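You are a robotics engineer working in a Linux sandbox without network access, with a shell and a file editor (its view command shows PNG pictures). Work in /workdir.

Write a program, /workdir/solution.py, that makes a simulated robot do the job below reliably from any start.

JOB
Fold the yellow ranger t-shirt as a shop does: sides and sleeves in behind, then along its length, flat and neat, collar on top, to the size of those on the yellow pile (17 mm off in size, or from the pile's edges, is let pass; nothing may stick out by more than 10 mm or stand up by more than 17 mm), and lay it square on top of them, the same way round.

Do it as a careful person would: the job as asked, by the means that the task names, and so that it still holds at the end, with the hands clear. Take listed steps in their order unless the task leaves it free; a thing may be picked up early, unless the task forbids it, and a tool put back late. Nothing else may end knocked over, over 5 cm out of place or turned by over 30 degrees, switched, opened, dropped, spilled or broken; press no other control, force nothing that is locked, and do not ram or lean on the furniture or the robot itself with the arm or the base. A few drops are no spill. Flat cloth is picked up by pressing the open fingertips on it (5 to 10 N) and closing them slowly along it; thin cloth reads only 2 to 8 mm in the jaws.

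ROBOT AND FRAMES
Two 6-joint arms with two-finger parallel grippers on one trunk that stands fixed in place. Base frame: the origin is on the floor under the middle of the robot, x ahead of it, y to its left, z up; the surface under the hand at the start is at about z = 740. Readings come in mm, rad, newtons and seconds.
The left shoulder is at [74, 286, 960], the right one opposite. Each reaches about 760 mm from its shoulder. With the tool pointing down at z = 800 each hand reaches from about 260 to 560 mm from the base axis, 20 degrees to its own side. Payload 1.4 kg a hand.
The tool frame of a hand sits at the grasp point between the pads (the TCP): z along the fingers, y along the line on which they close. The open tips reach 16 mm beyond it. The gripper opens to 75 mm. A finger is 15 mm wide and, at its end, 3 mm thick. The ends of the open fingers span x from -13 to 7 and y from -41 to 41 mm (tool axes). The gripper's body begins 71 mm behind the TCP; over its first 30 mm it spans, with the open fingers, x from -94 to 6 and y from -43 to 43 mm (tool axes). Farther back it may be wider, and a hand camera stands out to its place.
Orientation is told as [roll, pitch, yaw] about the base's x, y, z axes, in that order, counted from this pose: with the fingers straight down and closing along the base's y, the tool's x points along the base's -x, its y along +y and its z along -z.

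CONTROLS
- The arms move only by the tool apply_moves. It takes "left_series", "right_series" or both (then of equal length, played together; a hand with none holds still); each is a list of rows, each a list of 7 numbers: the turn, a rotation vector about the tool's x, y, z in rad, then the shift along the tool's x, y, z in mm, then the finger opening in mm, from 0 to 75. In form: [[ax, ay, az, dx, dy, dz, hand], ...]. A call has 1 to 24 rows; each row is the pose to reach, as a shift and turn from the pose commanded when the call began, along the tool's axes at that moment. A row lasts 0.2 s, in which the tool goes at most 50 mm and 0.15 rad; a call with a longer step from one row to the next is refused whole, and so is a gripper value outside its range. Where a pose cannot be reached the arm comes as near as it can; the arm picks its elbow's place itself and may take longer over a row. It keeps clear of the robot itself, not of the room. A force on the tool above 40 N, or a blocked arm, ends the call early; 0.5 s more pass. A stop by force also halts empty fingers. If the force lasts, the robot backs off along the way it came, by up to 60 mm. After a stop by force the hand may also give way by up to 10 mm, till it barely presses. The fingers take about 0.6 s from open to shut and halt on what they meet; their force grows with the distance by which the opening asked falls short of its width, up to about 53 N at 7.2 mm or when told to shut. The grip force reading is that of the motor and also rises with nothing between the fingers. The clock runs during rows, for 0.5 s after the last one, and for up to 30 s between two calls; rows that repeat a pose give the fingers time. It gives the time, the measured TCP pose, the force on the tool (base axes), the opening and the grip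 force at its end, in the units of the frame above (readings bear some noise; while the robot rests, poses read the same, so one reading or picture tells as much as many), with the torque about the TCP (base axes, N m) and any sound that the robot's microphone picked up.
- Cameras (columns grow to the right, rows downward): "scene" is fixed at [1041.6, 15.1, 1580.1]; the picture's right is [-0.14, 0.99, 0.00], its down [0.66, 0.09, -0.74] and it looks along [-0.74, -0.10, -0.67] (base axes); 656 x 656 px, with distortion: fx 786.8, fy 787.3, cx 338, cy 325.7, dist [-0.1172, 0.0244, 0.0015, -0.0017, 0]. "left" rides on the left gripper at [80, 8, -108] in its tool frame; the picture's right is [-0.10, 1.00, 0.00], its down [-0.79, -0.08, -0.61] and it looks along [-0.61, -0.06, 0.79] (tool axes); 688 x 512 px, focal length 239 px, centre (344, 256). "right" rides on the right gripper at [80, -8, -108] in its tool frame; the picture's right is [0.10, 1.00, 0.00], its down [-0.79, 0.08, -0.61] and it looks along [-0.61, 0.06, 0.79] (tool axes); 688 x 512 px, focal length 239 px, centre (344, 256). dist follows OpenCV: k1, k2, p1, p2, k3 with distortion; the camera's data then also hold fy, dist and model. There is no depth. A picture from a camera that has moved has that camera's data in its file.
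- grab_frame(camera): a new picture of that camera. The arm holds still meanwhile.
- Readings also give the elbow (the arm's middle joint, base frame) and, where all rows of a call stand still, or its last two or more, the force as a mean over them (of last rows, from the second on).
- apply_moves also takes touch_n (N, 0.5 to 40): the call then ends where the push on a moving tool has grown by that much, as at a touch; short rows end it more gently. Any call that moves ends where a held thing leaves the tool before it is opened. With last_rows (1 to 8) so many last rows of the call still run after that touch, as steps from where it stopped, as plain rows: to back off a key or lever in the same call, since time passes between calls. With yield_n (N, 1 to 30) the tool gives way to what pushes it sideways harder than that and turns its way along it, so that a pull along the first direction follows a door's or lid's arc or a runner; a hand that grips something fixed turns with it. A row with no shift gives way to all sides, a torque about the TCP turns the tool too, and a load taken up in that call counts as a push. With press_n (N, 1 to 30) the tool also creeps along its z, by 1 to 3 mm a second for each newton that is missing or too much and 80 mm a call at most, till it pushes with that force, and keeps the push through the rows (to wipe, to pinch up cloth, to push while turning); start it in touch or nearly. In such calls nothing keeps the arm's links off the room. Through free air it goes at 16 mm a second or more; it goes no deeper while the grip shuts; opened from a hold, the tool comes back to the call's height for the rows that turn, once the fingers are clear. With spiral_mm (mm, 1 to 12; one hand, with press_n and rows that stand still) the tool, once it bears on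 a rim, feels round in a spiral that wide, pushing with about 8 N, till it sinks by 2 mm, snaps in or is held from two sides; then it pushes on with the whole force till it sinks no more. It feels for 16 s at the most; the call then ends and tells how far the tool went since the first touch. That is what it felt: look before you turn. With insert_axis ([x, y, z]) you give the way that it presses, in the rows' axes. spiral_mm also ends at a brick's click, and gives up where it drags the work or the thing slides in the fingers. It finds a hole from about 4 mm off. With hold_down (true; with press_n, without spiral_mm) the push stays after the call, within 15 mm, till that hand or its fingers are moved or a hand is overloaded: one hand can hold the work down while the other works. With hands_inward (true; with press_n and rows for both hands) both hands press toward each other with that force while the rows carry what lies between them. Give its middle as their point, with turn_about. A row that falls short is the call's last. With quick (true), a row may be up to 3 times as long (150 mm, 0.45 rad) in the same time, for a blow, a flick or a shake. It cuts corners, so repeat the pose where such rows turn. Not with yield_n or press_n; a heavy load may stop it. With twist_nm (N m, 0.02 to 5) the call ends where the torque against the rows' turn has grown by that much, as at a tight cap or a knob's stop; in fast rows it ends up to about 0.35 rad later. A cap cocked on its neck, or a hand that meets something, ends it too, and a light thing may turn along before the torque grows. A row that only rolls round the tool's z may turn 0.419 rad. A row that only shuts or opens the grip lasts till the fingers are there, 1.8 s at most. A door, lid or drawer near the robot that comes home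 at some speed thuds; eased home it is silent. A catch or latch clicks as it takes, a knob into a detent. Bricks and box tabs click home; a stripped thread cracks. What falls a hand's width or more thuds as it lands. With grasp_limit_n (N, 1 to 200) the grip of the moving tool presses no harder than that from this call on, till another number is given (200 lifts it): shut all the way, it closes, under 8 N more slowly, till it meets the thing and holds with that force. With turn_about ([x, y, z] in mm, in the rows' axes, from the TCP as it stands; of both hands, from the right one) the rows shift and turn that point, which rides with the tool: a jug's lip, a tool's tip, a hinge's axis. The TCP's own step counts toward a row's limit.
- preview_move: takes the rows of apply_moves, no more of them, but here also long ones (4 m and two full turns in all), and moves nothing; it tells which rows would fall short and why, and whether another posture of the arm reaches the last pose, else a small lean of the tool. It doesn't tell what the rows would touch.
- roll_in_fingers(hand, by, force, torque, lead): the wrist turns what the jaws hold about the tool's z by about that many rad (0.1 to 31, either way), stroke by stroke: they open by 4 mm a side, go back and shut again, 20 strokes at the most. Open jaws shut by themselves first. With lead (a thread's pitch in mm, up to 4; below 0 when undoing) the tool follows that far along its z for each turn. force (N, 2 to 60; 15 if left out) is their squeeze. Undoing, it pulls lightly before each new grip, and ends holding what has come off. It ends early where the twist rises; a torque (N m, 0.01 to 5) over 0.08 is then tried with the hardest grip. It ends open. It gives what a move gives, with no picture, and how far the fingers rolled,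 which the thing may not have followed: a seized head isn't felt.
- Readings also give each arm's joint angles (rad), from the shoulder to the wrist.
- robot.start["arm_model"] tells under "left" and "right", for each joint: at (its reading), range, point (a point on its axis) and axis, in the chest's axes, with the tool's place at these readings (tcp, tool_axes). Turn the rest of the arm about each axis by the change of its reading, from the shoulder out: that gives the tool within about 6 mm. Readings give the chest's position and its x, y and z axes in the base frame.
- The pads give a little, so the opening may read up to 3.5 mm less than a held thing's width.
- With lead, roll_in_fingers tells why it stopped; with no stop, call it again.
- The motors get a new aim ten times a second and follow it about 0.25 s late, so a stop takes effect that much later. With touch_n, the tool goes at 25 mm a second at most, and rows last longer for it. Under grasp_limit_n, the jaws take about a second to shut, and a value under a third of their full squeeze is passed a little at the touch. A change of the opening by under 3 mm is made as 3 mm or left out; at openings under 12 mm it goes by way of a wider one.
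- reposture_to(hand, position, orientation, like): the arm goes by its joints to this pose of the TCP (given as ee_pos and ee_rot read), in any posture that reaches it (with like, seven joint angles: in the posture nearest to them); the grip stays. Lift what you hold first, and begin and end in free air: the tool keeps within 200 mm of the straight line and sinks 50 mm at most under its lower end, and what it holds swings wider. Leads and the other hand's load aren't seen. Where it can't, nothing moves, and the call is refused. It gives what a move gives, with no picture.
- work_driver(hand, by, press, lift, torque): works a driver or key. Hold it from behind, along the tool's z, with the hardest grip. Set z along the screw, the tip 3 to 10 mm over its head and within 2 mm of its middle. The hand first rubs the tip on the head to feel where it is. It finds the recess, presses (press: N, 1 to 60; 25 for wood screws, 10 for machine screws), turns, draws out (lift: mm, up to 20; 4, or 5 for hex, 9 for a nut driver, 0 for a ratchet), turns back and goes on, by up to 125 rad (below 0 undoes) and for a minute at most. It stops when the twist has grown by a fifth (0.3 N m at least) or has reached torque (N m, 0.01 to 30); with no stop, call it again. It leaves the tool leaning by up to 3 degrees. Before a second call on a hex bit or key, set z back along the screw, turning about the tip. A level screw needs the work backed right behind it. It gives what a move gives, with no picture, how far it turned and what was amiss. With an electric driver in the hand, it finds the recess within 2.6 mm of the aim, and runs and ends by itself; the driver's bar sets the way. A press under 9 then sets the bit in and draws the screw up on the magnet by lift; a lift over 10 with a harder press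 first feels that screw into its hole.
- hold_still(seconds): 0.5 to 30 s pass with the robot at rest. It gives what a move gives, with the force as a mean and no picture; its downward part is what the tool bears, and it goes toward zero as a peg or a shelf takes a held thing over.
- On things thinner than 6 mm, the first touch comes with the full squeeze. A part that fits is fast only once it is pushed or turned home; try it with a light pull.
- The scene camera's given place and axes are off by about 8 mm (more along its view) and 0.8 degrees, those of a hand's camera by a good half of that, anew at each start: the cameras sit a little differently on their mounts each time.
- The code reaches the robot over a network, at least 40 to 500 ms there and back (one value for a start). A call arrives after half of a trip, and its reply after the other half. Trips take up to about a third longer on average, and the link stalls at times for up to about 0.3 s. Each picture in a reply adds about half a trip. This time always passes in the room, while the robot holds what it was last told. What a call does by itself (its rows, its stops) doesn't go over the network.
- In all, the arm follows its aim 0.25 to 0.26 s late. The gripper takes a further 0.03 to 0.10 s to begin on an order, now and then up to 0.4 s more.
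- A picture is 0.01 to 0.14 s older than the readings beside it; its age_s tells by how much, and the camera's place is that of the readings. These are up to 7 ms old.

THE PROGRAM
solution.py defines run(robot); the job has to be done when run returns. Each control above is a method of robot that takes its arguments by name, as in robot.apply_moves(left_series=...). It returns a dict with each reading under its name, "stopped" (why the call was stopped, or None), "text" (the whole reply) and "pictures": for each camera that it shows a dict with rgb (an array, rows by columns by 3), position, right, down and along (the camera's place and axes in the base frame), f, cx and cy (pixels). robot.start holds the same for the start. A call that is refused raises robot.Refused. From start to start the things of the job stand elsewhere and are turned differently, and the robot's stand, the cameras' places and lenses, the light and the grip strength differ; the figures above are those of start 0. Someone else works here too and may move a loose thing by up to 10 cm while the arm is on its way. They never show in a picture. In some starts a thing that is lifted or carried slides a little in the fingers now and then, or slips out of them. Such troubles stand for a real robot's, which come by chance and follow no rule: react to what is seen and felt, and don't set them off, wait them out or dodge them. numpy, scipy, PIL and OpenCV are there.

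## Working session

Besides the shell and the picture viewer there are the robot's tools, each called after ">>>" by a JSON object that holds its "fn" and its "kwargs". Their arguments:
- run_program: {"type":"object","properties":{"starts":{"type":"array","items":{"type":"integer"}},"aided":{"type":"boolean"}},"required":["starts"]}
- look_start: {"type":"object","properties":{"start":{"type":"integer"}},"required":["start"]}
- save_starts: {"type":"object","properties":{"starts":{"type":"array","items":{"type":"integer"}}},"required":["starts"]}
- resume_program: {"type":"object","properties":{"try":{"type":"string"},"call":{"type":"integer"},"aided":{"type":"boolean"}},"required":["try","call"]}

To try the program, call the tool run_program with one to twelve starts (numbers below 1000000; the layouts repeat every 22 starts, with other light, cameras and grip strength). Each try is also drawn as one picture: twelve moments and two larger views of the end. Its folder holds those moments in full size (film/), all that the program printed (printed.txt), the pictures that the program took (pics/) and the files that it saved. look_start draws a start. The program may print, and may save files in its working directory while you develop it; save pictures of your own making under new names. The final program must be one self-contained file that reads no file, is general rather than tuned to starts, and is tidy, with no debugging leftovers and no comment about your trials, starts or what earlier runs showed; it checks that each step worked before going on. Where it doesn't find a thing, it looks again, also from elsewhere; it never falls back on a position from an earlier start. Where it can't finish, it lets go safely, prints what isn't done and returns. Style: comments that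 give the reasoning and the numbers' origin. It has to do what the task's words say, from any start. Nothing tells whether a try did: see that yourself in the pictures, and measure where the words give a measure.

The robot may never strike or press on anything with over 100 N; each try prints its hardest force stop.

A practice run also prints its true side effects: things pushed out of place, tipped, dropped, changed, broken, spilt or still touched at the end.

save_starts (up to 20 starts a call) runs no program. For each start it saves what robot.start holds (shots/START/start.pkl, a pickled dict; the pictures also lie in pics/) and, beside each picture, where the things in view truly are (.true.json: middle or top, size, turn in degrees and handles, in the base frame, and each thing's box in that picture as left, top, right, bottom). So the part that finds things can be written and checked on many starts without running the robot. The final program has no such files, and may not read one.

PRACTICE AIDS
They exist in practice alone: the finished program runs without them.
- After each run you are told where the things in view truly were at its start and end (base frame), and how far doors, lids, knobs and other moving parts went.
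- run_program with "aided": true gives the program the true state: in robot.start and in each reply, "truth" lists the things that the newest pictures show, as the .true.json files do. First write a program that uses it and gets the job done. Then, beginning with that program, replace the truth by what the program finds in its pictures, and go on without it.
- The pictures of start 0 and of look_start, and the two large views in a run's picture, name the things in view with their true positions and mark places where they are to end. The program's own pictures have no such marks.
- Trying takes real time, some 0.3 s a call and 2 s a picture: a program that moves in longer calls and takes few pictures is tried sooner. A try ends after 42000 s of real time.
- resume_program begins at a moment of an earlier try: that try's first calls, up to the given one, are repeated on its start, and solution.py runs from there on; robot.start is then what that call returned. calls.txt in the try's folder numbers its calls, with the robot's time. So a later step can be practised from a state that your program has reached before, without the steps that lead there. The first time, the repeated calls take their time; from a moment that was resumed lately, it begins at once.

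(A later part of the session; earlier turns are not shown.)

```bash
cd /workdir; cat src/d_job_038.py
```

```text
# ----------------------------------------------------------------------- job

class Job:
    def __init__(self, robot):
        self.rig = Rig(robot)
        self.first_views = [View(hand, robot.start['pictures'][hand.name]) for hand in self.rig.hands]
        self.pile, self.pile_top = None, PILE_TOP

    # ---- finding things

    def find_shirt(self):
        """Find the spread shirt, and calibrate both hands on it."""
        rig = self.rig
        guess = SPREAD.search(self.first_views, TABLE)[0].at(220, 0)
        for spot in (np.clip(guess, (380, -200), (540, 200)), (450, 0), (450, 200), (450, -200)):
            for hand in rig.hands:
                hand.recalibrate(NO_ERROR)
            views = [rig.look(hand, np.array(spot, float), rad(-75 * hand.side)) for hand in rig.hands]
            shirt, score = SPREAD.search(views, TABLE)
            D.say('search', shirt, score)  #dev
            if score < 0.5:
                continue
            shirt = calibrate(views, shirt)
            # Views from several sides and heights tell the joints' offsets apart.
            for hand in rig.hands[::-1]:
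                for a, b, yaw, distance in ((200, 0, 45, 440), (60, 120, 10, 270), (320, 150, -60, 270)):
                    views.append(rig.look(hand, shirt.at(a, b * hand.side), rad(yaw * hand.side), distance))
            shirt = calibrate(views, shirt)
            outlines = [view.outline(TABLE)[:2] for view in views]
            seen = SPREAD.fit(shirt, *map(np.vstack, zip(*outlines)), reach=())[1]
            # A view that disagrees means that the shirt was moved meanwhile.
            agree = min(SPREAD.agreement(shirt, *outline) for outline in outlines)
            D.say('shirt', shirt, 'seen', seen, 'agree', agree)  #dev
            if seen > 0.85 and agree > 0.6:
                self.shirt, self.views = shirt, views
                self.taken = shirt.world((SHIRT - [220, 0]) * 1.1 + [220, 0])
                return
        raise Failed('the spread shirt was not found')

    def find_pile(self, spot=None):
        """Find the pile, at first near a spot, and the way its collars point."""
        taken, z = self.taken, self.pile_top - 12
        if spot is None:
            spot = ON_PILE.search(self.first_views + self.views, z, [taken])[0].origin
        for spot, yaw in ((spot, 0), (spot, -50), ((400, -450), 50), ((400, -650), 0)):
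            view = self.rig.look(self.rig.right, np.array(spot, float), rad(yaw), 380, z)
            rough, score = ON_PILE.search([view], z, [taken])
            if score > 0.5 and norm(rough.origin - spot) > 40:
                view = self.rig.look(self.rig.right, rough.origin, rad(yaw), 380, z)
                rough, score = ON_PILE.search([view], z, [taken])
            frog = view.print_middle(rough.origin, self.pile_top)
            D.say('pile search', rough, score, frog)  #dev
            if score < 0.6 or frog is None:
                continue
            points, normals, _ = view.outline(z)
            near = (abs(rough.local(points)) < 140).all(1) & ((normals * (points - rough.origin)).sum(1) > 50)
            # The print lies 30 mm from the middle, away from the collar.
            pile = Oblong(points[near], normals[near], rough.angle)
            pile = Oblong(points[near], normals[near], bearing(pile.middle - frog))
            D.say('pile', pile, pile.local(frog).round())  #dev
            if (abs([pile.length, pile.width] - FOLDED) < 30).all():
                self.pile = pile
                return
        raise Failed('the pile was not found')

    def cloth_seen(self, xy, z, yaw, reach):
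        """Edge points and normals of the shirt round a place, from a new picture."""
        view = self.rig.look(self.rig.right, xy, yaw, 440, z)
        points, normals, _ = view.outline(z)
        off_pile = np.ones(len(points), bool)
        for height in (TABLE, (TABLE + PILE_TOP) / 2, PILE_TOP):
            q = self.pile.local(view.on_plane(view.edge, height)) - [FOLDED[0] / 2, 0]
            off_pile &= (abs(q) > FOLDED / 2 + 15).any(1)
        keep = off_pile & (norm(points - xy) < reach)
        return points[keep], normals[keep]

    # ---- folding

    def fold_line(self, side):
        """The least awkward grips on one side's fold line: their strain, side, and a station for each hand."""
        rig, shirt = self.rig, self.shirt
        total, grips = 0, {}
        # Each hand grips as near its end of the line, as square to it and as upright as it can.
        for hand, places in zip((rig.right, rig.left)[::side], ((40, 50, 60, 70), (380, 365, 350, 335))):
            options = []
            for a, twist, lean in product(places, rad([0, 15, 30]), rad(np.arange(-24, 41, 4))):
                yaw = shirt.angle + side * twist
                k = np.r_[shirt.at(a, side * FOLD_LINE), TABLE, yaw, lean * unit(yaw)]
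                beyond = -min(0, hand.slack(k), hand.clearance(moved(k, z=-25)))
                options.append((abs(a - places[0]) / 100 + twist + 2 * lean**2 + 20 * beyond, k))
            strain, grips[hand] = min(options, key=lambda option: option[0])
            total += strain
        return total, side, grips

    def pinch_up(self, grips, opening, anchor=np.zeros(2), least=2.4):
        """Pinch, and try again wider and harder with a hand that has too little in its jaws."""
        for more in range(4):
            self.rig.pinch(grips, opening + 3 * more, anchor, press=7 + more)
            grips = {hand: k for hand, k in grips.items() if hand.gap < least}
            if not grips:
                return
            self.rig.play({hand: [(hand.key, opening)] * 2 for hand in grips})
        raise Failed('the fingers got no hold of the cloth')

    def turn_over(self):
        """Pick the shirt up along one fold line and lay it down on its face: that side ends behind."""
        rig, shirt = self.rig, self.shirt
        _, side, grips = min(map(self.fold_line, (1, -1)))
        self.side = side
        self.hem_hand, self.collar_hand = hem_hand, collar_hand = grips
        D.say('side', side, [(shirt.local(k[:2]).round(), np.degrees(k[3:]).round()) for k in grips.values()])  #dev
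        aside = {hem_hand: side * shirt.v * rad(35), collar_hand: 0}
        rig.park(collar_hand)
        for hand, k in grips.items():
            rig.jump(hand, hand.station(k[:2], TABLE + 60, k[3], k[4:]))
            self.pinch_up({hand: k}, 46)
            if hand is hem_hand:
                # The near hand leans out of the way of the other arm.
                rig.go({hand: [hand.station(hand.key[:2], TABLE + 15, k[3], k[4:] + aside[hand])]})
        a_hem, a_collar = (shirt.local(k[:2])[0] for k in grips.values())
        half, middle = (a_collar - a_hem) / 2, (grips[hem_hand][:2] + grips[collar_hand][:2]) / 2
        # The shirt is laid across the table, where both hands reach all of it.
        pile_edge = max(self.pile.at(a, FOLDED[1] / 2)[1] for a in (0, FOLDED[0]))
        self.work_y = max(0, pile_edge + 272)
        angle = rad(80) * side
        laid = Frame(np.array([490, self.work_y + 5]) - 215 * unit(angle), angle)
        back, inward = side * laid.v, -side * shirt.v
        end = laid.at(a_hem + half, 0) - back * (FOLD_LINE - 23)
        hang = end + 380 * back

        def both(steps):
            ways = {hem_hand: [], collar_hand: []}
            for xy, share, height in steps:
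                yaw = shirt.angle + share * (angle - shirt.angle)
                for hand, end_a in ((hem_hand, -half), (collar_hand, half)):
                    lean = (grips[hand][4:] + aside[hand]) * (1 - share) * (hand is hem_hand)
                    ways[hand].append(hand.station(xy + end_a * unit(yaw), TABLE + height,
                                                   grips[hand][3] + yaw - shirt.angle, lean))
            return ways

        rig.go(both([(middle + 10 * inward, 0, 50), (middle + 40 * inward, 0.15, 180),
                     ((middle + hang) / 2 + 25 * inward, 0.55, 310), (hang, 1, 365)]), speed=170, dwell=2)
        D.say('held', hem_hand.gap, collar_hand.gap)  #dev
        rig.go(both([(hang + (end + 15 * back - hang) * s, 1, 10 + 310 * (1 - s)) for s in (.1, .25, .5, .75, 1)]
                    + [(end, 1, 3)]))
        rig.release(rig.hands, -back, sweep=12)
        self.shirt = laid

    def fold_second_side(self):
        """Fold the near side and its sleeve over the back, to the width of the pile's shirts."""
        rig, side = self.rig, self.side
        points, normals = self.cloth_seen(self.shirt.at(215, 140 * side), TABLE + 2, self.shirt.angle - side * np.pi / 2, 400)
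        D.name('S')  #dev
        open_half = side * self.shirt.local(points)[:, 1] > -45
        shirt, seen = SPREAD.fit(self.shirt, points[open_half], normals[open_half])
        q, n = shirt.local(points) * [1, side], shirt.local(normals + shirt.origin) * [1, side]
        first = [-np.median(q[(abs(q[:, 0] - a) < 50) & (n[:, 1] < -0.7) & (q[:, 1] < 0), 1]) for a in (70, 340)]
        sleeve = q[(abs(q[:, 0] - 340) < 60) & (q[:, 1] < 300)]
        tip = sleeve[sleeve[:, 1] > sleeve[:, 1].max() - 4].mean(0)
        D.say('after S', shirt, 'seen', seen, 'first', np.round(first), 'tip', tip.round())  #dev
        if seen < 0.3 or tip[1] < 215 or not all(65 < b < 120 for b in first):
            raise Failed('the shirt did not come to lie flat on its face')
        out = side * shirt.v
        folds = np.clip(FOLDED[1] - np.array(first) + [-1, 2], 84, 110)
        edges = {self.hem_hand: shirt.at(35, side * 166), self.collar_hand: shirt.at(tip[0] - 10, side * (tip[1] - 8))}
        held, yaws = {}, {self.hem_hand: shirt.angle, self.collar_hand: shirt.angle - side * np.pi}
        rig.bring({hand: hand.station(edge - 10 * out, TABLE + 60, yaws[hand]) for hand, edge in edges.items()})
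        for hand, edge in edges.items():
            offset = rig.view(hand).edge_beyond(edge, out, TABLE)
            D.say('edge', hand.name, offset)  #dev
            # No more than 30 mm of the edge go into the jaws: so short a piece springs flat again.
            held[hand] = edge + ((offset or 0) - 30) * out
            self.pinch_up({hand: hand.station(held[hand] + 20 * out, TABLE, yaws[hand], level=True)}, 40, -out, least=1.5)
        ways = {}
        for (hand, xy), fold, rest in zip(held.items(), folds, (4, 9)):
            a, b = shirt.local(xy) * [1, side]
            radius = b - fold
            ways[hand] = [hand.station(shirt.at(a, side * (fold + radius * np.cos(np.pi * s) + 4 * s)),
                                       TABLE + rest * s + (0.6 * radius + 8) * np.sin(np.pi * s), yaws[hand])
                          for s in np.linspace(0.2, 1, 8)]
        rig.go(ways, speed=120)
        rig.release(rig.hands, -out, sweep=22)
        self.shirt = shirt

    def measure_strip(self, expected):
        strip = Oblong(*self.cloth_seen(expected.at(215, 0), TABLE + 5, (expected.angle - rad(30)) % np.pi - rad(60), 300), expected.angle)
        D.say('strip', strip, [(round(strip.side_at(a, 1)), round(strip.side_at(a, -1))) for a in (40, 215, 380)])  #dev
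        return strip

    def swing_round(self):
        """Slide the strip round under two fingertips, till the collar points at the robot."""
        rig, side = self.rig, self.side
        strip = self.measure_strip(self.shirt)
        D.name('B')  #dev
        angle = rad(186) * side
        goal = np.array([460, max(38 + 7 * side, self.work_y - 22)])

        def ends(s, heights):
            now = Frame(strip.at(215, 0) * (1 - s) + goal * s, strip.angle + (angle - strip.angle) * s)
            stretch = 4 * min(4 * s, 1)
            collar, hem = self.collar_hand, self.hem_hand
            return {collar: collar.station(now.at(160 + stretch, 0), heights[collar], now.angle - side * np.pi,
                                           (0, -side * rad(15) * s)),
                    hem: hem.station(now.at(-180 - stretch, 0), heights[hem],
                                     strip.angle - side * np.pi / 2 + (angle - strip.angle) * 0.7 * s)}

        stations = ends(0, {self.collar_hand: TABLE + 6, self.hem_hand: TABLE + 2})
        rig.bring({hand: moved(k, z=60) for hand, k in stations.items()})
        heights = rig.touch_down(stations, load=10, opening=13)
        steps = [ends(s, heights) for s in np.linspace(0.1, 1, 10)]
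        rig.go({hand: [step[hand] for step in steps] for hand in rig.hands}, speed=120)
        rig.go({hand: [hand.station(hand.key[:2], hand.key[2] + 70, hand.key[3], hand.key[4:])] for hand in rig.hands})
        angle -= rad(10) * side
        self.shirt = Frame(goal - 215 * unit(angle), angle)

    def fold_in_half(self):
        """Take the shoulders and lay them over onto the hem."""
        rig = self.rig
        strip = self.measure_strip(self.shirt)
        D.name('R')  #dev
        ahead = wrap(strip.angle - np.pi)
        grabbed, inset, lift, pull, height, rest, tilt, sweep, dip, over, wider = D.var('H', (32, 16, 170, 85, 130, 18, 10, 22, 4, 12, 20))
        across = {hand: -hand.side * (np.clip(abs(strip.side_at(380, -hand.side)), strip.width / 2 - 8, 100) - inset) for hand in rig.hands}

        def station(hand, a, z, level=False, wider=0, tilt=0):
            # The hands stand side by side only if they lean apart.
            return hand.station(strip.at(a, across[hand] - wider * hand.side), z, ahead - hand.side * np.pi / 2,
                                hand.side * strip.v * rad(33) + strip.u * rad(tilt), level)

        held, empty = {}, rig.hands
        rig.bring({hand: station(hand, 425, TABLE + 60, wider=20) for hand in rig.hands})
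        # One fingertip lands on the shoulder, the other on the table, some 5 mm lower.
        # The hand's true tilt is known to a few degrees only, so further tries vary it.
        for dip, depth in ((dip, grabbed), (2, 42), (10, 36), (5, 48)):
            for hand in empty:
                offset = rig.view(hand).edge_beyond(strip.at(425, across[hand]), strip.u, TABLE + 2)
                D.say('edge', hand.name, offset)  #dev
                held[hand] = 425 + (offset or 0) - depth
            rig.pinch({hand: station(hand, held[hand] + 20, TABLE + 1, level=True, tilt=-dip) for hand in empty}, 40, -strip.u)
            empty = [hand for hand in empty if hand.gap < 1.5]
            if not empty:
                break
            rig.play({hand: [(hand.key, 40)] * 2 for hand in empty})
            rig.go({hand: [moved(hand.key, z=30), station(hand, 425, TABLE + 60, wider=20)] for hand in empty})
        else:
            raise Failed('the fingers got no hold of the shoulders')
        # Lifting draws the strip nearer, so that the hem comes well within reach.
        rig.go({hand: [station(hand, a + da, TABLE + z, wider=wider) for da, z in (
            (0.3 * pull, 0.5 * lift), (pull, lift), (-60, (lift + height) / 2), (-130, height))] for hand, a in held.items()}, speed=120)
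        drawn = [rig.view(hand).edge_beyond(strip.at(70, 0), -strip.u, TABLE, reach=90) for hand in rig.hands]
        D.name('halfH')  #dev
        D.say('drawn', drawn)  #dev
        hem = 70 - np.mean([x for x in drawn if x is not None] or [70 - pull - 0.4 * lift])
        ways = {}
        for hand, a in held.items():
            end = hem + 414 - over - a
            ways[hand] = [station(hand, a, TABLE + z, wider=wider, tilt=tilt * share) for a, z, share in (
                (end + 70, 0.75 * height, 0.3), (end + 15, 0.3 * height + 14, 0.8), (end, rest, 1))]
        rig.go(ways, speed=120)
        D.shot(rig, 'laid', 'scene')  #dev
        rig.release(rig.hands, -strip.u, sweep=sweep, opening=30)
        self.shirt = Frame(strip.at(hem + 220, 0), ahead)

    def measure_packet(self):
        packet = Oblong(*self.cloth_seen(self.shirt.at(110, 0), TABLE + 10, rad(30), 220), self.shirt.angle)
        D.say('packet', packet)  #dev
        return packet

    # ---- onto the pile

    def carrying_ease(self, middle):
        """How well both hands reach the packet's collar corners on a pile with that middle."""
        nose = Frame(middle.at(-107, 0), middle.angle)
        return min(hand.ease([jaws(hand, nose, (38, b * hand.side), PILE_TOP + 10, 35) for b in (62, 120)]
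                             + [jaws(hand, nose, (190, 62 * hand.side), PILE_TOP + 200)]) for hand in self.rig.hands)

    def choose_dock(self, home, left_limit):
        """The place for the pile's middle that both hands reach after the shortest and straightest push."""
        if self.carrying_ease(home) > 0.0:
            return home
        arcs = [(length + 1200 * slip**2 + 200 * swing**2, length, slip, swing) for length, slip, swing in product(
            range(40, 400, 20), rad(np.arange(-20, 21, 5)), rad(np.arange(-48, 49, 8))) if abs(swing) < length / 220]
        for _, length, slip, swing in sorted(arcs):
            dock = Frame(home.origin + length * perp(unit(home.angle + swing / 2 + slip)), home.angle + swing)
            if dock.origin[0] >= min(home.origin[0], 345) and dock.origin[1] < left_limit and self.carrying_ease(dock) > 0.05:
                return dock
        raise Failed('the pile cannot be brought within reach of both hands')

    def push_pile(self, end):
        """Push the pile's middle sideways toward a frame, with both open fingers low on its side, and find it again."""
        rig, hand, start = self.rig, self.rig.right, Frame(self.pile.middle, self.pile.angle)
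        swing = wrap(end.angle - start.angle)
        along, across = Frame(start.origin, start.angle + swing / 2).local(end.origin)
        face = -np.sign(across)
        # The fingers straddle the line on which the table's friction acts; it has a lever of some 80 mm against turning.
        a = np.clip((80**2 * swing + face * FOLDED[1] / 2 * along) / across - 8, -50, 35)

        def beside(way, share, gap=0, z=0):
            now, over = between(start, end, share), 0
            for _ in range(3):
                k = np.r_[now.at(a, face * (FOLDED[1] / 2 - 2 + gap + over)), TABLE + 3 + face + z,
                          now.angle + face * way[0], -face * now.v * way[1]]
                if face < 0:
                    k = hand.within_reach(k)
                # A hand that has to lean over a far pile meets its top edge first.
                over = 55 * max(0, face * k[4:] @ now.v)
            return moved(k, z=25 * abs(k[4:] @ now.u))

        def reached(way):
            return list(takewhile(lambda share: hand.ease([beside(way, share)]) > -0.02, np.linspace(0, 1, 9)))

        # The fingers' straight edges face the pile as far as the wrist can turn. Their other
        # edges sweep out to the hand's body, so with those the hand leans well back.
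        way = (np.pi / 2, 0)
        if face > 0 and max(reached(way), default=0) < min(1, 45 / abs(across)):
            way = (-np.pi / 2, rad(40))
        shares = reached(way)
        if len(shares) < 2:
            raise Failed("the pile's side is out of reach")
        D.say('PUSH', start, end, 'a', round(a), 'way', np.degrees(way), 'to', shares[-1], 'lean', np.degrees(beside(way, 0, 28)[4:]).round())  #dev
        rig.jump(hand, hand.within_reach(beside(way, 0, 28, 100)))
        rig.go({hand: [beside(way, 0, 28, 10)]}, opening=75, speed=100)
        rig.go({hand: [beside(way, 0, 28), beside(way, 0, 5)]}, speed=60)
        # The joints' friction leaves the tips up to a centimetre off in height, and the lowest shirt is only 21 mm thick.
        rise = 0.6 * np.clip((hand.key - hand.where())[2], -8, 8)
        rig.go({hand: [beside(way, share, 0, rise) for share in shares[1:]]}, speed=80)
        rig.go({hand: [beside(way, shares[-1], 30, 8), hand.within_reach(beside(way, shares[-1], 35, 110))]})
        self.find_pile(between(start, end, shares[-1]).origin)
        D.piles('pushed')  #dev

    def bring_pile_near(self):
        """Where both hands cannot reach over the pile, push it nearer for the time being."""
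        self.packet = self.measure_packet()
        D.name('H')  #dev
        self.taken = self.packet.world(np.array([(-20, 120), (240, 120), (240, -120), (-20, -120)]))
        self.find_pile(self.pile.middle)
        self.home = home = Frame(self.pile.middle, self.pile.angle)
        # The right hand needs 80 mm between the two to get low beside the packet.
        dock = self.choose_dock(home, self.packet.middle[1] - 270)
        D.say('DOCK', home, dock)  #dev
        if dock is not home:
            self.push_pile(dock)

    def scoop(self, hand, packet, place):
        """Slide the lower finger under a corner of the packet's fold and shut the jaws on all layers."""
        rig = self.rig

        def at(z, back, opening=60):
            return hand.within_reach(jaws(hand, packet, place, z, opening, back))

        rig.jump(hand, at(TABLE + 60, 68))
        z = rig.touch_down({hand: at(TABLE, 68)}, load=0, opening=60, depth=12)[hand] - at(0, 68)[2]
        rig.skim(hand, at(z + 2, 68), at(z + 2, 0))
        rig.play({hand: [(at(z - 3 + (60 - width) * 0.1, 0, width), width) for width in (50, 40, 30, 18, 0, 0)]})
        D.say('PINCH', hand.name, 'T op 60 gap', hand.gap); D.say('AT', packet.local(hand.where()[:2]).round(), 'plan', place.round())  #dev

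    def lay_on_pile(self):
        """Hang the packet from the corners of its fold, and draw it down onto the pile from the collar on."""
        rig, pile, packet = self.rig, self.pile, self.packet
        rig.park(rig.left)
        a, inset, touch, rest, taut, ahead = D.var('T', (34, 32, 185, 10, 3, 8))
        held = {}
        for hand in rig.right, rig.left:
            self.scoop(hand, packet, np.array([a, packet.side_at(a, hand.side) - inset * hand.side]))
            held[hand] = packet.local(hand.where()[:2]) + [0, taut * hand.side]
            D.shot(rig, 'sc' + hand.name[0], 'scene')  #dev
        self.goal = goal = Frame(pile.at((pile.length - packet.length) / 2 + ahead, 0), pile.angle)

        def both(steps):
            return {hand: [hand.within_reach(jaws(hand, between(packet, goal, share), place + [forward, 0], z))
                           for share, forward, z in steps] for hand, place in held.items()}

        tail = 228 - a
        top = PILE_TOP + tail + 12
        rig.go(both([(0, 0, TABLE + 25), (0, 20, TABLE + 110)]), speed=130); D.shot(rig, 'lift', 'scene')  #dev
        rig.go(both([(0, 90, top), (0.33, 110, top), (0.67, 130, top), (1, touch - a, top)]), speed=130, dwell=2)
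        D.shot(rig, 'hang', 'scene'); D.say('held', rig.left.gap, rig.right.gap)  #dev
        rig.go(both([(1, (touch - a) * s, PILE_TOP + rest + 8 + (tail - 45) * s) for s in (0.95, 0.75, 0.5)]), speed=100)
        D.shot(rig, 'half', 'scene')  #dev
        rig.go(both([(1, (touch - a) * s, PILE_TOP + rest + 8 + (tail - 45) * s) for s in (0.25, 0.1)]), speed=100)
        miss = {hand: np.clip((hand.key - hand.where())[:3], -8, 8) for hand in rig.hands}
        rig.go({hand: [moved(k, 0.7 * miss[hand][:2], 0.5 * miss[hand][2])] for hand, (k,) in both([(1, 0, PILE_TOP + rest)]).items()}, speed=60)
        D.shot(rig, 'down', 'scene'); D.say('AT', *[(goal.local(h.where()[:2]) - held[h]).round() for h in rig.hands], *[round(h.where()[2] - PILE_TOP) for h in rig.hands])  #dev
        # The upper finger opens while the lower one stays, then that one is drawn out from under the packet.
        fix = {hand: hand.key - jaws(hand, goal, place, PILE_TOP + rest) for hand, place in held.items()}
        rig.play({hand: [(fix[hand] + jaws(hand, goal, place, PILE_TOP + rest, width - 8), width) for width in (22, 38, 38)]
                  for hand, place in held.items()})
        rig.go({hand: [hand.within_reach(fix[hand] + jaws(hand, goal, place + [0, out * hand.side], PILE_TOP + rest + z, 30))
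                       for out, z in ((20, 0), (45, 3), (55, 10), (60, 60))] for hand, place in held.items()}, speed=120)
        self.pile_top += 21

    def measure_placed(self, name):
        pile, z, hand = self.pile, PILE_TOP + 14, self.rig.right
        self.rig.look(hand, pile.middle, pile.angle + rad(75), 370, z)
        D.pics[-1][2].update(pile=dict(pile.__dict__), packet=dict(self.packet.__dict__)); D.name(name); D.rel()
        return self.goal

    def square_up(self):
        rig, hand, pile = self.rig, self.rig.right, self.pile
        placed = self.measure_placed('one')
        spots = [(a, -78) for a in (150, 85, 25)] + [(a, 78) for a in (25, 85, 150)]
        stations = [moved(hand.station(placed.at(a, b), PILE_TOP + 62, pile.angle), z=-60) for a, b in spots]
        rig.jump(hand, moved(stations[0], z=60))
        rig.go({hand: [moved(k, z=z) for k in stations for z in (50, 20, -4, 20, 50)]}, opening=14, speed=120)
        self.measure_placed('pat')  #dev

    def put_pile_back(self):
        """Push the pile home again, in as many goes as the wrist needs."""
        for _ in range(4):
            if self.pile.local(self.home.origin)[1] > -15:
                break
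            self.push_pile(self.home)
        self.measure_placed('end'); D.piles('end')  #dev


SCOOP_LEAN = rad(55)
INWARD = rad(55)


def jaws(hand, frame, place, z, opening=0, back=0):
    """The station that points in under a packet's side, its lower fingertip back mm before a place in the frame."""
    pointing = frame.angle - hand.side * INWARD
    k = np.r_[frame.at(*place) - back * unit(pointing), z, pointing + hand.side * np.pi / 2, unit(pointing) * SCOOP_LEAN]
    k[:3] -= hand.side * pose_of(k)[1][:, 1] * opening / 2
    return k


FOLD_LINE = 100


def run(robot):
    D.V = D.start // 22
    try:
        job, done = D.resume(robot)
        if job: job.pile_top = getattr(job, 'pile_top', PILE_TOP)
        else:
            job = Job(robot)
            job.find_shirt()
            job.find_pile()
        for step in STEPS[done:]:
            D.save(job, step)
            if step == D.var('STOP', 0):
                job.measure_packet(); D.name('H')
                break
            getattr(job, step)()
    except Exception as e:
        D.say(traceback.format_exc()); print('EXC', str(e)[:80])
```

```bash
cd /workdir; cat src/a_geom.py; cat src/dev.py
```

```text
import re
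from itertools import product, takewhile

import cv2
import numpy as np
from scipy import ndimage
from scipy.optimize import least_squares
from scipy.spatial import cKDTree
from scipy.spatial.transform import Rotation
from scipy.stats import theilslopes

# Lengths are mm and angles rad, in the base frame. A place on the shirt is
# (a, b): a from the hem toward the collar, b to the left of the middle line.

HANDS = ('left', 'right')
SIDE = {'left': 1, 'right': -1}
UP = np.array([0, 0, 1.0])
TABLE = 743.0       # height of the fingertips on one flat shirt on the table
PILE_TOP = 802.0    # three folded shirts of 21 mm on the table
FOLDED = np.array([229.0, 189.0])   # length and width of a shirt on the pile

# Half the outline of the spread shirt, from the middle of the hem round to the
# back of the neck, measured in the hand cameras' pictures.
HALF_SHIRT = np.array([(0, 0), (0, 166.4), (264, 167), (248, 204), (342, 264), (399, 166),
                       (438, 66), (450, 55), (441, 39), (436, 14), (435, 0)], float)
SHIRT = np.vstack([HALF_SHIRT[1:], (HALF_SHIRT[1:-1] * [1, -1])[::-1]])

rad = np.radians


class Failed(Exception):
    """A step did not work and cannot be made good."""


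# ------------------------------------------------------------------ geometry

def unit(angle):
    return np.array([np.cos(angle), np.sin(angle)])


def perp(u):
    return np.array([-u[1], u[0]])


def bearing(u):
    return np.arctan2(u[1], u[0])


def wrap(angle):
    return (angle + np.pi) % (2 * np.pi) - np.pi


def norm(x):
    return np.linalg.norm(x, axis=-1)


def turn(vector):
    """Rotation matrix of a rotation vector."""
    return cv2.Rodrigues(np.asarray(vector, float))[0]


def turn_vector(matrix):
    return Rotation.from_matrix(matrix).as_rotvec()


class Frame:
    """An origin and a direction in the table's plane."""

    def __init__(self, origin, angle):
        self.origin, self.angle = np.array(origin, float), float(angle)
        self.u = unit(angle)
        self.v = perp(self.u)

    def at(self, a, b):
        return self.origin + a * self.u + b * self.v

    def local(self, points):
        return (points - self.origin) @ np.array([self.u, self.v]).T

    def world(self, points):
        return self.origin + points @ np.array([self.u, self.v])

    def __repr__(self): return '(%.0f,%.0f %.1f)' % (*self.origin, np.degrees(self.angle))  #dev


def between(start, end, share):
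    """The frame part of the way along the circular arc from one frame to another."""
    swing = wrap(end.angle - start.angle)
    chord = Frame((0, 0), (share - 1) * swing / 2).world(end.origin - start.origin)
    length = share * np.sinc(share * swing / 2 / np.pi) / np.sinc(swing / 2 / np.pi)
    return Frame(start.origin + length * chord, start.angle + share * swing)


# ---------------------------------------------------------------- kinematics
# A "station" of a hand is [x, y, z, yaw, lean x, lean y]: the point between the
# fingertips, the hand's turn about the vertical, and the angle and direction in
# which the fingers point away from straight down. Stations interpolate linearly.
# The link lengths and joint ranges are those of robot.start["arm_model"].

STRAIGHT_DOWN = np.diag([-1.0, 1, -1])
TIPS = np.array([-1.0, 0, 16])          # between the fingertips, in tool axes
WRIST = np.array([-44.1, 0, -166.3])    # where the last two axes meet, in tool axes
# Outer corners of the gripper's body, its rail and its camera, in tool axes.
HAND_CORNERS = np.array([(x, y * side, z) for side in (1, -1) for x, y, z in (
    (-94, 43, -71), (-94, 43, -130), (10, 65, -90), (100, 25, -95))], float)
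BASE = {hand: np.array([60.0, 300 * SIDE[hand]]) for hand in HANDS}   # first axes
BEAM_EDGE = np.array([165.0, 845])      # x and z of the trunk's upper front edge
UPPER_ARM, FOREARM, WRIST_LINK, SHOULDER_OUT, SHOULDER_Z = 264.0, 252.2, 74.0, 20.0, 960.0
# Motor torque over the joints' give when pressing on the table, in N mm a rad.
STIFFNESS = np.array([80e3, 80e3, 80e3, 10e3, 10e3, 10e3])


def pose_of(k):
    R = turn([k[5], -k[4], 0]) @ turn([0, 0, k[3]]) @ STRAIGHT_DOWN
    return k[:3] - R @ TIPS, R


def station_of(p, R, yaw_near=0.0):
    z = R[:, 2]
    across = max(norm(z[:2]), 1e-9)
    lean = z[:2] / across * np.arctan2(across, -z[2])
    yaw = bearing((turn([lean[1], -lean[0], 0]).T @ R @ STRAIGHT_DOWN)[:, 0])
    return np.r_[p + R @ TIPS, yaw_near + wrap(yaw - yaw_near), lean]


def moved(k, xy=(0, 0), z=0.0):
    return k + np.r_[xy, z, 0, 0, 0]


def posture(hand, p, R):
    """Elbow-up solution: the arm's stretch, its joint angles, their axes and points on these."""
    wrist, z = p + R @ WRIST, R[:, 2]
    azimuth = bearing(wrist[:2] - BASE[hand])
    out, across = np.r_[unit(azimuth), 0], np.r_[perp(unit(azimuth)), 0]
    link = z - (z @ across) * across
    link /= norm(link)
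    shoulder = np.r_[BASE[hand], SHOULDER_Z] + SHOULDER_OUT * out
    pitch_point = wrist - WRIST_LINK * link
    span = pitch_point - shoulder
    stretch = norm(span)
    at_shoulder = np.arccos(np.clip((UPPER_ARM**2 + stretch**2 - FOREARM**2) / (2 * UPPER_ARM * stretch), -1, 1))
    at_elbow = np.arccos(np.clip((UPPER_ARM**2 + FOREARM**2 - stretch**2) / (2 * UPPER_ARM * FOREARM), -1, 1))
    q2 = np.arctan2(span @ out, span[2]) - at_shoulder
    q3 = np.pi - at_elbow + 0.24        # the forearm is cranked by 0.24 rad
    q4 = np.arctan2(link @ out, link[2]) % (2 * np.pi) - q2 - q3
    swing = np.cross(across, link)
    q6 = np.arctan2(np.cross(swing, R[:, 0]) @ z, swing @ R[:, 0])
    elbow = shoulder + UPPER_ARM * (np.sin(q2) * out + np.cos(q2) * UP)
    return (stretch, np.array([azimuth, q2, q3, q4, np.arcsin(z @ across), q6]),
            np.array([UP, across, across, across, swing, z]),
            np.array([shoulder - SHOULDER_OUT * out, shoulder, elbow, pitch_point, wrist, wrist]))


def displaced(p, R, axes, points, error):
    """The tool's pose when the joints stand off their readings by small offsets.

    The readings are trimmed so that a hand that points straight down in front of its
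    shoulder is where it reads: a fixed shift cancels the wrist's offsets there."""
    spin = axes * error[:6, None]
    trim = error[13:16] - error[3:6] @ TRIMMED[3:]
    return p + np.cross(spin, p - points).sum(0) + trim, turn(spin.sum(0)) @ R


def tool_travel(p, R):
    """How the tool of the left arm moves with each joint, in mm a rad."""
    axes, points = posture('left', p, R)[2:]
    return np.cross(axes, p - points)


TRIMMED = tool_travel(np.array([400.0, 300, 780]), STRAIGHT_DOWN)


import os, pickle, time, sys, traceback
class Dev:
    def __init__(s):
        s.log=open('log.txt','w'); s.t0=time.time(); s.pics=[]; s.t=0; s.truth=None; s.pile=None; s.P={}
        m=re.search(r'start(\d+)',os.getcwd()); s.start=int(m.group(1)) if m else -1
    def say(s,*a): print('%5.1f w%4d'%(s.t,time.time()-s.t0),*a,file=s.log,flush=True)
    def who(s):
        n=[]; f=sys._getframe(2)
        while f and len(n)<2:
            if f.f_code.co_name not in('play','go','view','note','keep','<listcomp>','look'): n.append(f.f_code.co_name)
            f=f.f_back
        return '/'.join(n[::-1])
    def note(s,rig,hs):
        r=rig.reply; s.t=r['t']; f=lambda a:','.join('%d'%x for x in np.round(a))
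        s.say(s.who(),'|',' | '.join('%s %s e %s F %s g %.1f'%(h.name[0],f(h.where()[:3]),f((h.where()-h.key)[:3]),f(r[h.name+'_wrist_force']),h.gap) for h in hs),(r['stopped'] or '')[:70],[l[:110] for l in r['text'].split('\n') if 'short' in l or 'sound' in l] or '')
    def keep(s,rig,hand,r,name=None,cam=None):
        cam=cam or hand.name; p=dict(r['pictures'][cam]); name=name or s.who().split('/')[-1]
        p['raw']={k:v for k,v in p.items() if k!='rgb'}; p['error']=hand.error.copy(); p['mount']=hand.mount; p['truth']=r.get('truth'); p['key']=hand.key.copy()
        if cam!='scene':
            v=View.__new__(View); v.hand=hand; v.focal=p['f']; c,A=camera_pose(p); R=A@hand.mount[1].T; v.tool=(c-R@hand.mount[0],R); v.joints=posture(hand.name,*v.tool)[2:]
            c,A,f=v.camera(); p.update(position=c,right=A[:,0],down=A[:,1],along=A[:,2],f=f)
        s.pics.append((name,cam,p)); pickle.dump(s.pics,open('pics.pkl','wb'))
        for t in r.get('truth') or []:
            if 'ranger' in t['name']: s.truth=t
            if 'folded' in t['name'] and t['centre'][2]>785: s.pile=t
            if 'folded' in t['name']: s.P[int((t['centre'][2]-740)//21)]=t
    def shot(s,rig,name,*cams):
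        for c in cams: s.keep(rig,rig.left if c=='left' else rig.right,rig.robot.grab_frame(camera=c),name,c)
        s.tell(name)
    def name(s,name):
        if name=='H': s.piles('home')
        s.pics[-1]=(name,)+s.pics[-1][1:]; pickle.dump(s.pics,open('pics.pkl','wb')); s.tell(name)
    def tell(s,name):
        t=s.truth; f=lambda a:str(np.array(a).astype(int).tolist()).replace(' ','')
        if t: s.say('TRUE',name,'top',t['top_z'],'c',f(t['centre']),'own',f(t['own_corners']),'neck',f(t['neck']),'hd',s.heading(t),'sides',f(s.sides(t)),'cor',f(np.array(t['corners'])[:,:2]),'pile',s.pile and (f(s.pile['centre']),s.pile['yaw']+90))
    def sides(s,t):
        c=np.array(t['corners'])[:,:2]; c=np.roll(c,-int(np.argmin(c.sum(1))),0); return norm(np.roll(c,-1,0)-c)
    def heading(s,t):
        c=np.array(t['corners'])[:,:2]; e=np.roll(c,-1,0)-c; return round(np.degrees(np.angle(((e[:,0]+1j*e[:,1])**4).sum())/4),1)
    def bad(s,hand,path):
        k=min((k for k,_ in path),key=hand.slack); st,q,_,_=posture(hand.name,*hand.command(k)); v=[(502-st)/200,q[1]+1.4,2.95-q[2],1.48-abs(q[3]),1.98-abs(q[5])]
        s.say('PATH slack',hand.name[0],round(min(v),2),'s2346'[int(np.argmin(v))],k[:3].round(),np.degrees(k[3:]).round())
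    def rear(s,rig,Q=None,plan=None):
        if s.truth is None: s.pile={'centre':[0,0],'yaw':0}; return plan
        t=s.truth; h=np.array(t['own_corners'])[:2,:2]; f=Frame((h.mean(0)+np.array(t['neck'][:2]))/2,bearing(h[0]-h[1]))
        if Q is not None: s.q=f.local(Q)
        return f.world(s.q)
    K=0.35
    def true_pile(s): return Frame(Frame(s.pile['centre'][:2],rad(s.pile['yaw']+90)).at(-111,0),rad(s.pile['yaw']+90))
    def true_packet(s,near):
        c=np.array(s.truth['corners'])[:,:2]; h=rad(s.heading(s.truth)); h=near+wrap(4*(h-near))/4; f=Frame((0,0),h); q=f.local(c); a=np.sort(q[:,0]); b=np.sort(q[:,1])
        return Frame(f.at(a[:2].mean(),b.mean()),h),a[2:].mean()-a[:2].mean(),b[2:].mean()-b[:2].mean()
    def piles(s,name):
        if len(s.P)<3: return
        f=Frame(s.P[0]['centre'][:2],rad(s.P[0]['yaw']+90)); s.say('PILE',name,f,*[(*f.local(np.array(s.P[i]['centre'][:2])).round().astype(int).tolist(),int(s.P[i]['yaw']-s.P[0]['yaw'])) for i in(1,2)])
    def rel(s):
        if s.truth is None: return
        N=s.true_pile(); t,l,w=s.true_packet(N.angle); s.say('REL nose',N.local(t.origin).round(),'neck',N.local(np.array(s.truth['neck'][:2])).round(),'turn',round(np.degrees(t.angle-N.angle),1),'size',round(l),round(w),'top',s.truth['top_z'])
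    def pick(s,*a): return a[s.V%len(a)]
    def save(s,job,step):
        F=lambda f:(type(f).__name__,dict(f.__dict__)); d={k:(('F',)+F(v) if isinstance(v,Frame) else ('H',v.name) if isinstance(v,Hand) else ('V',v)) for k,v in job.__dict__.items() if k not in('rig','views','first_views')}
        pickle.dump((d,[dict(h.__dict__) for h in job.rig.hands],s.t),open('state_%s.pkl'%step,'wb')); s.say('STATE',step)
    def resume(s,robot):
        t0=robot.start['t']
        if t0<5: return None,0
        import glob
        f=[f for f in sorted(glob.glob('/workdir/runs/*_start%d/state_*.pkl'%s.start)) if abs(pickle.load(open(f,'rb'))[2]-t0)<0.06][0]; s.say('RESUMED',f); s.t=t0
        d,hs,t=pickle.load(open(f,'rb')); job=Job.__new__(Job); rig=job.rig=Rig.__new__(Rig); rig.robot=robot; rig.reply=robot.start; rig.hands=[]
        for x in hs: h=Hand.__new__(Hand); h.__dict__=x; rig.hands.append(h)
        rig.left,rig.right=rig.hands; job.views=job.first_views=[]; s.V=int(re.search(r'(\d+)_start',os.getcwd()).group(1))-BASE_RUN
        for k,v in d.items():
            if v[0]=='F': C=globals()[v[1]]; x=C.__new__(C); x.__dict__=v[2]
            else: x=getattr(rig,v[1]) if v[0]=='H' else v[1]
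            setattr(job,k,x)
        step=f.split('state_')[1][:-4]
        return job,STEPS.index('bring_pile_near' if step=='lay_on_pile' and not hasattr(job,'home') else step)
    def var(s,name,default):
        v=VARS.get(name); v=default if v is None else v[s.V%len(v)]
        if name in VARS and name not in('STOP','Y','U'): s.say('VAR',name,v)
        return v
VARS={}; BASE_RUN=0; STEPS=['turn_over','fold_second_side','swing_round','fold_in_half','bring_pile_near','lay_on_pile','square_up','put_pile_back']
D=Dev()
```

```bash
cd /workdir; cat src/c_rig.py; cat res.sh build.sh callno.sh
```

```text
# -------------------------------------------------------------------- motion

class Hand:
    """One arm: its latest readings, its errors, and the station it was last sent to."""

    def __init__(self, name, start):
        self.name, self.side, self.error = name, SIDE[name], NO_ERROR
        self.read(start)
        p, R = self.reading
        place, axes = camera_pose(start['pictures'][name])
        self.mount = (R.T @ (place - p), R.T @ axes)
        self.key, self.opening = station_of(p, R), 75.0

    def read(self, reply):
        self.reading = (np.array(reply[self.name + '_ee_pos'], float),
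                        Rotation.from_euler('xyz', reply[self.name + '_ee_rot']).as_matrix() @ STRAIGHT_DOWN)
        self.gap = reply[self.name + '_finger_gap']

    def true_pose(self, p, R):
        return displaced(p, R, *posture(self.name, p, R)[2:], self.error)

    def command(self, k):
        """The pose to ask for, so that the hand truly gets to the station."""
        p, R = pose_of(k)
        return displaced(p, R, *posture(self.name, p, R)[2:], -self.error)

    def recalibrate(self, error):
        asked = self.command(self.key)
        self.error = error
        self.key = station_of(*self.true_pose(*asked), self.key[3])

    def where(self):
        return station_of(*self.true_pose(*self.reading), self.key[3])

    def joints(self, k):
        """The joint readings at a station, as the robot counts them."""
        q = posture(self.name, *self.command(k))[1]
        return [-self.side * q[0], q[1], 0.0, q[2], q[3], np.pi / 2 + self.side * q[4], -self.side * q[5]]

    def slack(self, k):
        """How far a station is inside the arm's limits, about in rad; negative if outside."""
        stretch, q, _, _ = posture(self.name, *self.command(k))
        return min((502 - stretch) / 200, q[1] + 1.4, 2.95 - q[2], 1.48 - abs(q[3]), 1.98 - abs(q[5]))

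    def clearance(self, k):
        """How far the camera and the wrist stay from the beam that carries the arms, on slack's scale."""
        p, R = self.command(k)
        return min(norm(np.maximum((p + R @ point)[[0, 2]] - BEAM_EDGE, 0)) - radius
                   for point, radius in ((self.mount[0], 32), (WRIST, 58))) / 200

    def ease(self, stations):
        return min(min(self.slack(k), self.clearance(k)) for k in stations)

    def pressing(self, k, force):
        """The station to ask for, so that the soft arm stands at k while it pushes with a force."""
        p, R = pose_of(k)
        axes, points = posture(self.name, p, R)[2:]
        gives = np.cross(axes, k[:3] - points) @ force / STIFFNESS
        for axis, point, give in zip(axes[::-1], points[::-1], gives[::-1]):
            p, R = point + turn(give * axis) @ (p - point), turn(give * axis) @ R
        return station_of(p, R, k[3])

    def first_in_reach(self, stations):
        tried = []
        for k in stations:
            tried.append((self.slack(k), k))
            if tried[-1][0] >= 0:
                break
        return max(tried, key=lambda t: t[0])[1]

    def outward(self, xy):
        return unit(bearing(xy - BASE[self.name]))

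    def station(self, xy, z, yaw, lean=(0, 0), level=False):
        """The station with the least extra lean, outward or inward, that brings it into reach.

        With level, the hand leans only about its closing line, so that both tips
        stay at one height, as a pinch needs."""
        out = self.outward(np.array(xy))
        if level:
            out = unit(yaw) * np.sign(unit(yaw) @ out)
        return self.first_in_reach(np.r_[xy, z, yaw, lean + extra * out]
                                   for extra in sorted(np.arange(-0.6, 0.8 if level else 1.1, 0.04), key=abs))

    def within_reach(self, k):
        return self.station(k[:2], k[2], k[3], k[4:])


class Rig:
    """Both arms, moved from station to station."""

    def __init__(self, robot):
        self.robot = robot
        self.left, self.right = self.hands = [Hand(name, robot.start) for name in HANDS]
        self.reply = robot.start  #dev

    def other(self, hand):
        return self.left if hand is self.right else self.right

    def take_in(self, reply):
        for hand in self.hands:
            hand.read(reply)
        self.reply = reply  #dev
        return reply

    def jump(self, hand, k):
        """Go by the joints through free air, or straight if the robot finds no such way."""
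        if hand.slack(k) < -0.1:
            D.say('UNREACHABLE', hand.name, k.round(2), hand.slack(k))  #dev
            raise Failed('the %s hand cannot reach its place' % hand.name)
        p, R = hand.command(k)
        try:
            # The hand's errors hold only for the posture that they were measured in.
            self.take_in(self.robot.reposture_to(
                hand=hand.name, position=p.tolist(), like=[float(q) for q in hand.joints(k)],
                orientation=Rotation.from_matrix(R @ STRAIGHT_DOWN).as_euler('xyz').tolist()))
            hand.key = k.copy()
            D.note(self, [hand])  #dev
            if norm(np.array(self.reply[hand.name + '_joint angles']) - hand.joints(k)) > 0.3: D.say('POSTURE', self.reply[hand.name + '_joint angles'], np.round(hand.joints(k), 2))  #dev
        except self.robot.Refused as e:
            D.say('REFUSED jump', hand.name, k.round(2), hand.slack(k), e)  #dev
            self.go({hand: [k]})

    def bring(self, stations):
        """Bring both hands to their stations after a look, the looking hand first, as it is in the other's way."""
        for hand in self.right, self.left:
            self.jump(hand, stations[hand])

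    def play(self, rows, **options):
        """Run rows of (station, opening) for each hand; False if the robot stopped them."""
        count = len(next(iter(rows.values())))
        for first in range(0, count, 24):
            series = {}
            for hand, path in rows.items():
                p0, R0 = hand.command(hand.key)
                poses = [(*hand.command(k), opening) for k, opening in path[first:first + 24]]
                series[hand.name + '_series'] = [
                    [*turn_vector(R0.T @ R).tolist(), *(R0.T @ (p - p0)).tolist(), float(opening)]
                    for p, R, opening in poses]
                if min(hand.slack(k) for k, _ in path[first:first + 24:2]) < -0.04: D.bad(hand, path)  #dev
            reply = self.take_in(self.robot.apply_moves(**series, **options))
            if 'press_n' in options and not hasattr(D, 'seen'): D.seen = 1; open('reply.txt', 'w').write(reply['text'])  #dev
            row = re.search(r'row (\d+)', reply['stopped'] or '')
            last = min(count, first + (int(row.group(1)) if row else 24)) - 1
            for hand, path in rows.items():
                hand.key, hand.opening = path[last][0].copy(), path[last][1]
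            D.note(self, rows)  #dev
            astray = [hand for hand in rows if reply['stopped'] or (
                hand.name + ' hand out of reach' in reply['text'] and norm((hand.where() - hand.key)[:3]) > 15)]
            for hand in astray:
                hand.key = hand.where()
            # Cloth that settles in the jaws is also reported as lost, so then the
            # move goes on, and the caller checks the grip afterwards.
            if reply['stopped'] and ('left the tool' not in reply['stopped'] or options):
                return False
            if reply['stopped'] or (astray and last < count - 1):
                return self.go({hand: [k for k, _ in path[last + (not reply['stopped']):]] for hand, path in rows.items()},
                               opening={hand: path[-1][1] for hand, path in rows.items()}, **options)
        return True

    def go(self, ways, speed=150, opening=None, dwell=0, **options):
        """Move through each hand's list of stations, all hands in step."""
        ways = {hand: np.array([hand.key, *way]) for hand, way in ways.items()}
        need = 1e-3
        for way in ways.values():
            poses = [pose_of(k) for k in way]
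            # A row lasts 0.2 s and may go 50 mm and 0.15 rad; a margin is kept.
            need = np.maximum(need, [max(norm(q - p) / min(0.2 * speed, 40), norm(turn_vector(R.T @ S)) / 0.12)
                                     for (p, R), (q, S) in zip(poses, poses[1:])])
        marks = np.r_[0, np.cumsum(need)]
        times = np.r_[np.linspace(0, marks[-1], int(np.ceil(marks[-1])) + 1)[1:], [marks[-1]] * dwell]
        rows = {}
        for hand, way in ways.items():
            width = hand.opening if opening is None else opening[hand] if isinstance(opening, dict) else opening
            rows[hand] = [(np.array([np.interp(t, marks, x) for x in way.T]), width) for t in times]
        return self.play(rows, **options)

    def park(self, hand):
        """High up and to its own side, out of the other hand's way and view."""
        k = hand.station((300, 430 * hand.side), 1010, rad(-30 * hand.side))
        if norm((hand.key - k)[:3]) > 40:
            self.jump(hand, k)

    def view(self, hand):
        reply = self.robot.grab_frame(camera=hand.name)
        D.keep(self, hand, reply)  #dev
        return View(hand, reply['pictures'][hand.name])

    def look(self, hand, xy, yaw, distance=440, z=TABLE, alone=True):
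        """A picture of a place from as nearly straight above as the arm reaches."""
        if alone:
            self.park(self.other(hand))
        # The middle of the part of the picture that the fingers leave free.
        sight = np.array([-np.sin(rad(11)), 0, np.cos(rad(11))])

        def aimed(tilt):
            k = np.r_[0, 0, 0, yaw, tilt * hand.outward(xy) - rad(11) * unit(yaw)]
            p, R = pose_of(k)
            k[:3] = np.r_[xy, z] - distance * R @ sight - R @ hand.mount[0] - p
            return k

        self.jump(hand, hand.first_in_reach(map(aimed, sorted(np.arange(-0.4, 1.0, 0.04), key=abs))))
        if hand.opening < 75:
            self.play({hand: [(hand.key, 75.0)] * 2})
        return self.view(hand)

    def pinch(self, grips, opening, anchor=np.zeros(2), press=7):
        """Press the open tips on the cloth at the stations, from above, and gather the cloth between them.

        The finger on the side of anchor stays where it is while the other comes to it.
        Two hands pinch together only as mirror images, as they share the push's axis."""
        self.go({hand: [moved(k, z=30), moved(k, z=12)] for hand, k in grips.items()}, opening=opening)
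        # Most of what the joints' friction leaves over is taken out on the last stretch.
        low = {}
        for hand, k in grips.items():
            miss = np.clip((hand.key - hand.where())[:3], -10, 10)
            low[hand] = moved(k, 0.8 * miss[:2], 3 + 0.5 * miss[2])
        self.go({hand: [k] for hand, k in low.items()})
        # A leaning hand skids along its lean as the soft joints give, so it pushes against that.
        axes = {hand: np.r_[-0.7 * k[4:], -1] for hand, k in low.items()}
        axis = np.mean([hand.command(k)[1].T @ axes[hand] for hand, k in low.items()], 0)
        push = dict(press_n=press, insert_axis=(axis / norm(axis)).tolist())
        self.play({hand: [(k, opening)] * 3 for hand, k in low.items()}, **push)
        # Steps of 7 mm close slowly; under 12 mm the gripper can only be shut outright.
        # The tiny shuffle keeps the tool moving, so that the push is kept up.
        widths = [*np.linspace(opening, 13, round((opening - 13) / 7) + 1)[1:], 0, 0]
        pressed = self.play({hand: [(moved(k, anchor * (opening - width) / 2 + 0.7 * (i % 2 == 0) * unit(k[3])), width)
                                    for i, width in enumerate(widths)] for hand, k in low.items()}, **push)
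        if not pressed or max(hand.gap for hand in grips) > 12:
            self.play({hand: [(hand.key, 0)] * 2 for hand in grips})
        # The push has sunk the commanded pose by some 30 mm, the arm being soft.
        self.go({hand: [moved(hand.key, -36 * axis[:2], 36) if pressed else moved(hand.key, z=8)]
                 for hand, axis in axes.items()})
        for hand, axis in axes.items():
            if pressed:
                hand.key[:3] += (hand.key[2] - hand.where()[2] - 4) * axis
            D.say('PINCH', hand.name, 'op', opening, 'gap', hand.gap)  #dev

    def touch_down(self, stations, load, opening, depth=22):
        """Sink past the expected touch, then ease back to load mm beyond it; gives that height."""
        self.go({hand: [moved(k, z=10)] for hand, k in stations.items()}, opening=opening)
        self.go({hand: [moved(k, z=-depth)] for hand, k in stations.items()}, speed=45)
        heights = {hand: hand.where()[2] - load for hand in stations}
        self.go({hand: [moved(k, z=heights[hand] - k[2])] for hand, k in stations.items()})
        return heights

    def skim(self, hand, start, end):
        """Slide a leaning fingertip forward just over the table, on which it would dig in.

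        The joints' friction lets the hand wander by 5 mm, so its height is put right step by step."""
        share, rise = 0, 6
        for _ in range(14):
            k = start + share * (end - start)
            free = self.go({hand: [moved(k, z=rise)]}, speed=60, **(dict(touch_n=12) if share else {}))
            miss = k[2] - hand.where()[2]
            if not free:
                start, end, rise = moved(start, z=0.5), moved(end, z=0.5), max(rise + 2, 6)
                self.go({hand: [moved(hand.key, z=8)]})
            elif share == 1:
                return
            elif share or miss < 1:
                share, rise = min(1, share + 0.2), rise + 0.8 * min(miss, 2) - 2 * (share == 0)
            else:
                rise += 2
        raise Failed('the finger did not get under the shirt')

    def release(self, hands, away, sweep, opening=28):
        """Let pinched cloth go so that its standing ridge falls over toward away.

        The finger on that side opens while the other stays; then that one strokes the ridge over."""
        rows = {}
        for hand in hands:
            side = pose_of(hand.key)[1][:, 1]
            side = side * np.sign(side[:2] @ away)
            side[2] = max(side[2], 0)
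            rows[hand] = [(moved(hand.key, side[:2] * width / 2, side[2] * width / 2), width)
                          for width in (opening / 2, opening)]
        self.play(rows)
        self.go({hand: [hand.station(hand.key[:2] + away * sweep * share, hand.key[2] + rise, hand.key[3], hand.key[4:])
                        for share, rise in ((0.5, 5), (1, 10), (1, 40), (0.5, 80))] for hand in hands}, speed=130)


# res.sh 'python VARS dict': build for resuming; variants count from the next run number
cd /workdir; bash build.sh src/d_job.py; echo "VARS=$1; BASE_RUN=$(( 10#$(ls runs | sort | tail -1 | cut -c1-3) + 1 ))" >> solution.py; tail -1 solution.py
# build.sh main.py : development build
cd /workdir; cat src/a_geom.py src/b_vision.py src/c_rig.py src/dev.py "$@" > solution.py
cd /workdir; for r in "$@"; do echo -n "$r: "; grep STATE runs/$r/log.txt | while read t a b c d; do n=$(awk -v t=$t '$2+0<=t+0.05{n=$1} END{print n}' runs/$r/calls.txt); echo -n "${d:-$c}=$n "; done; echo; done
```

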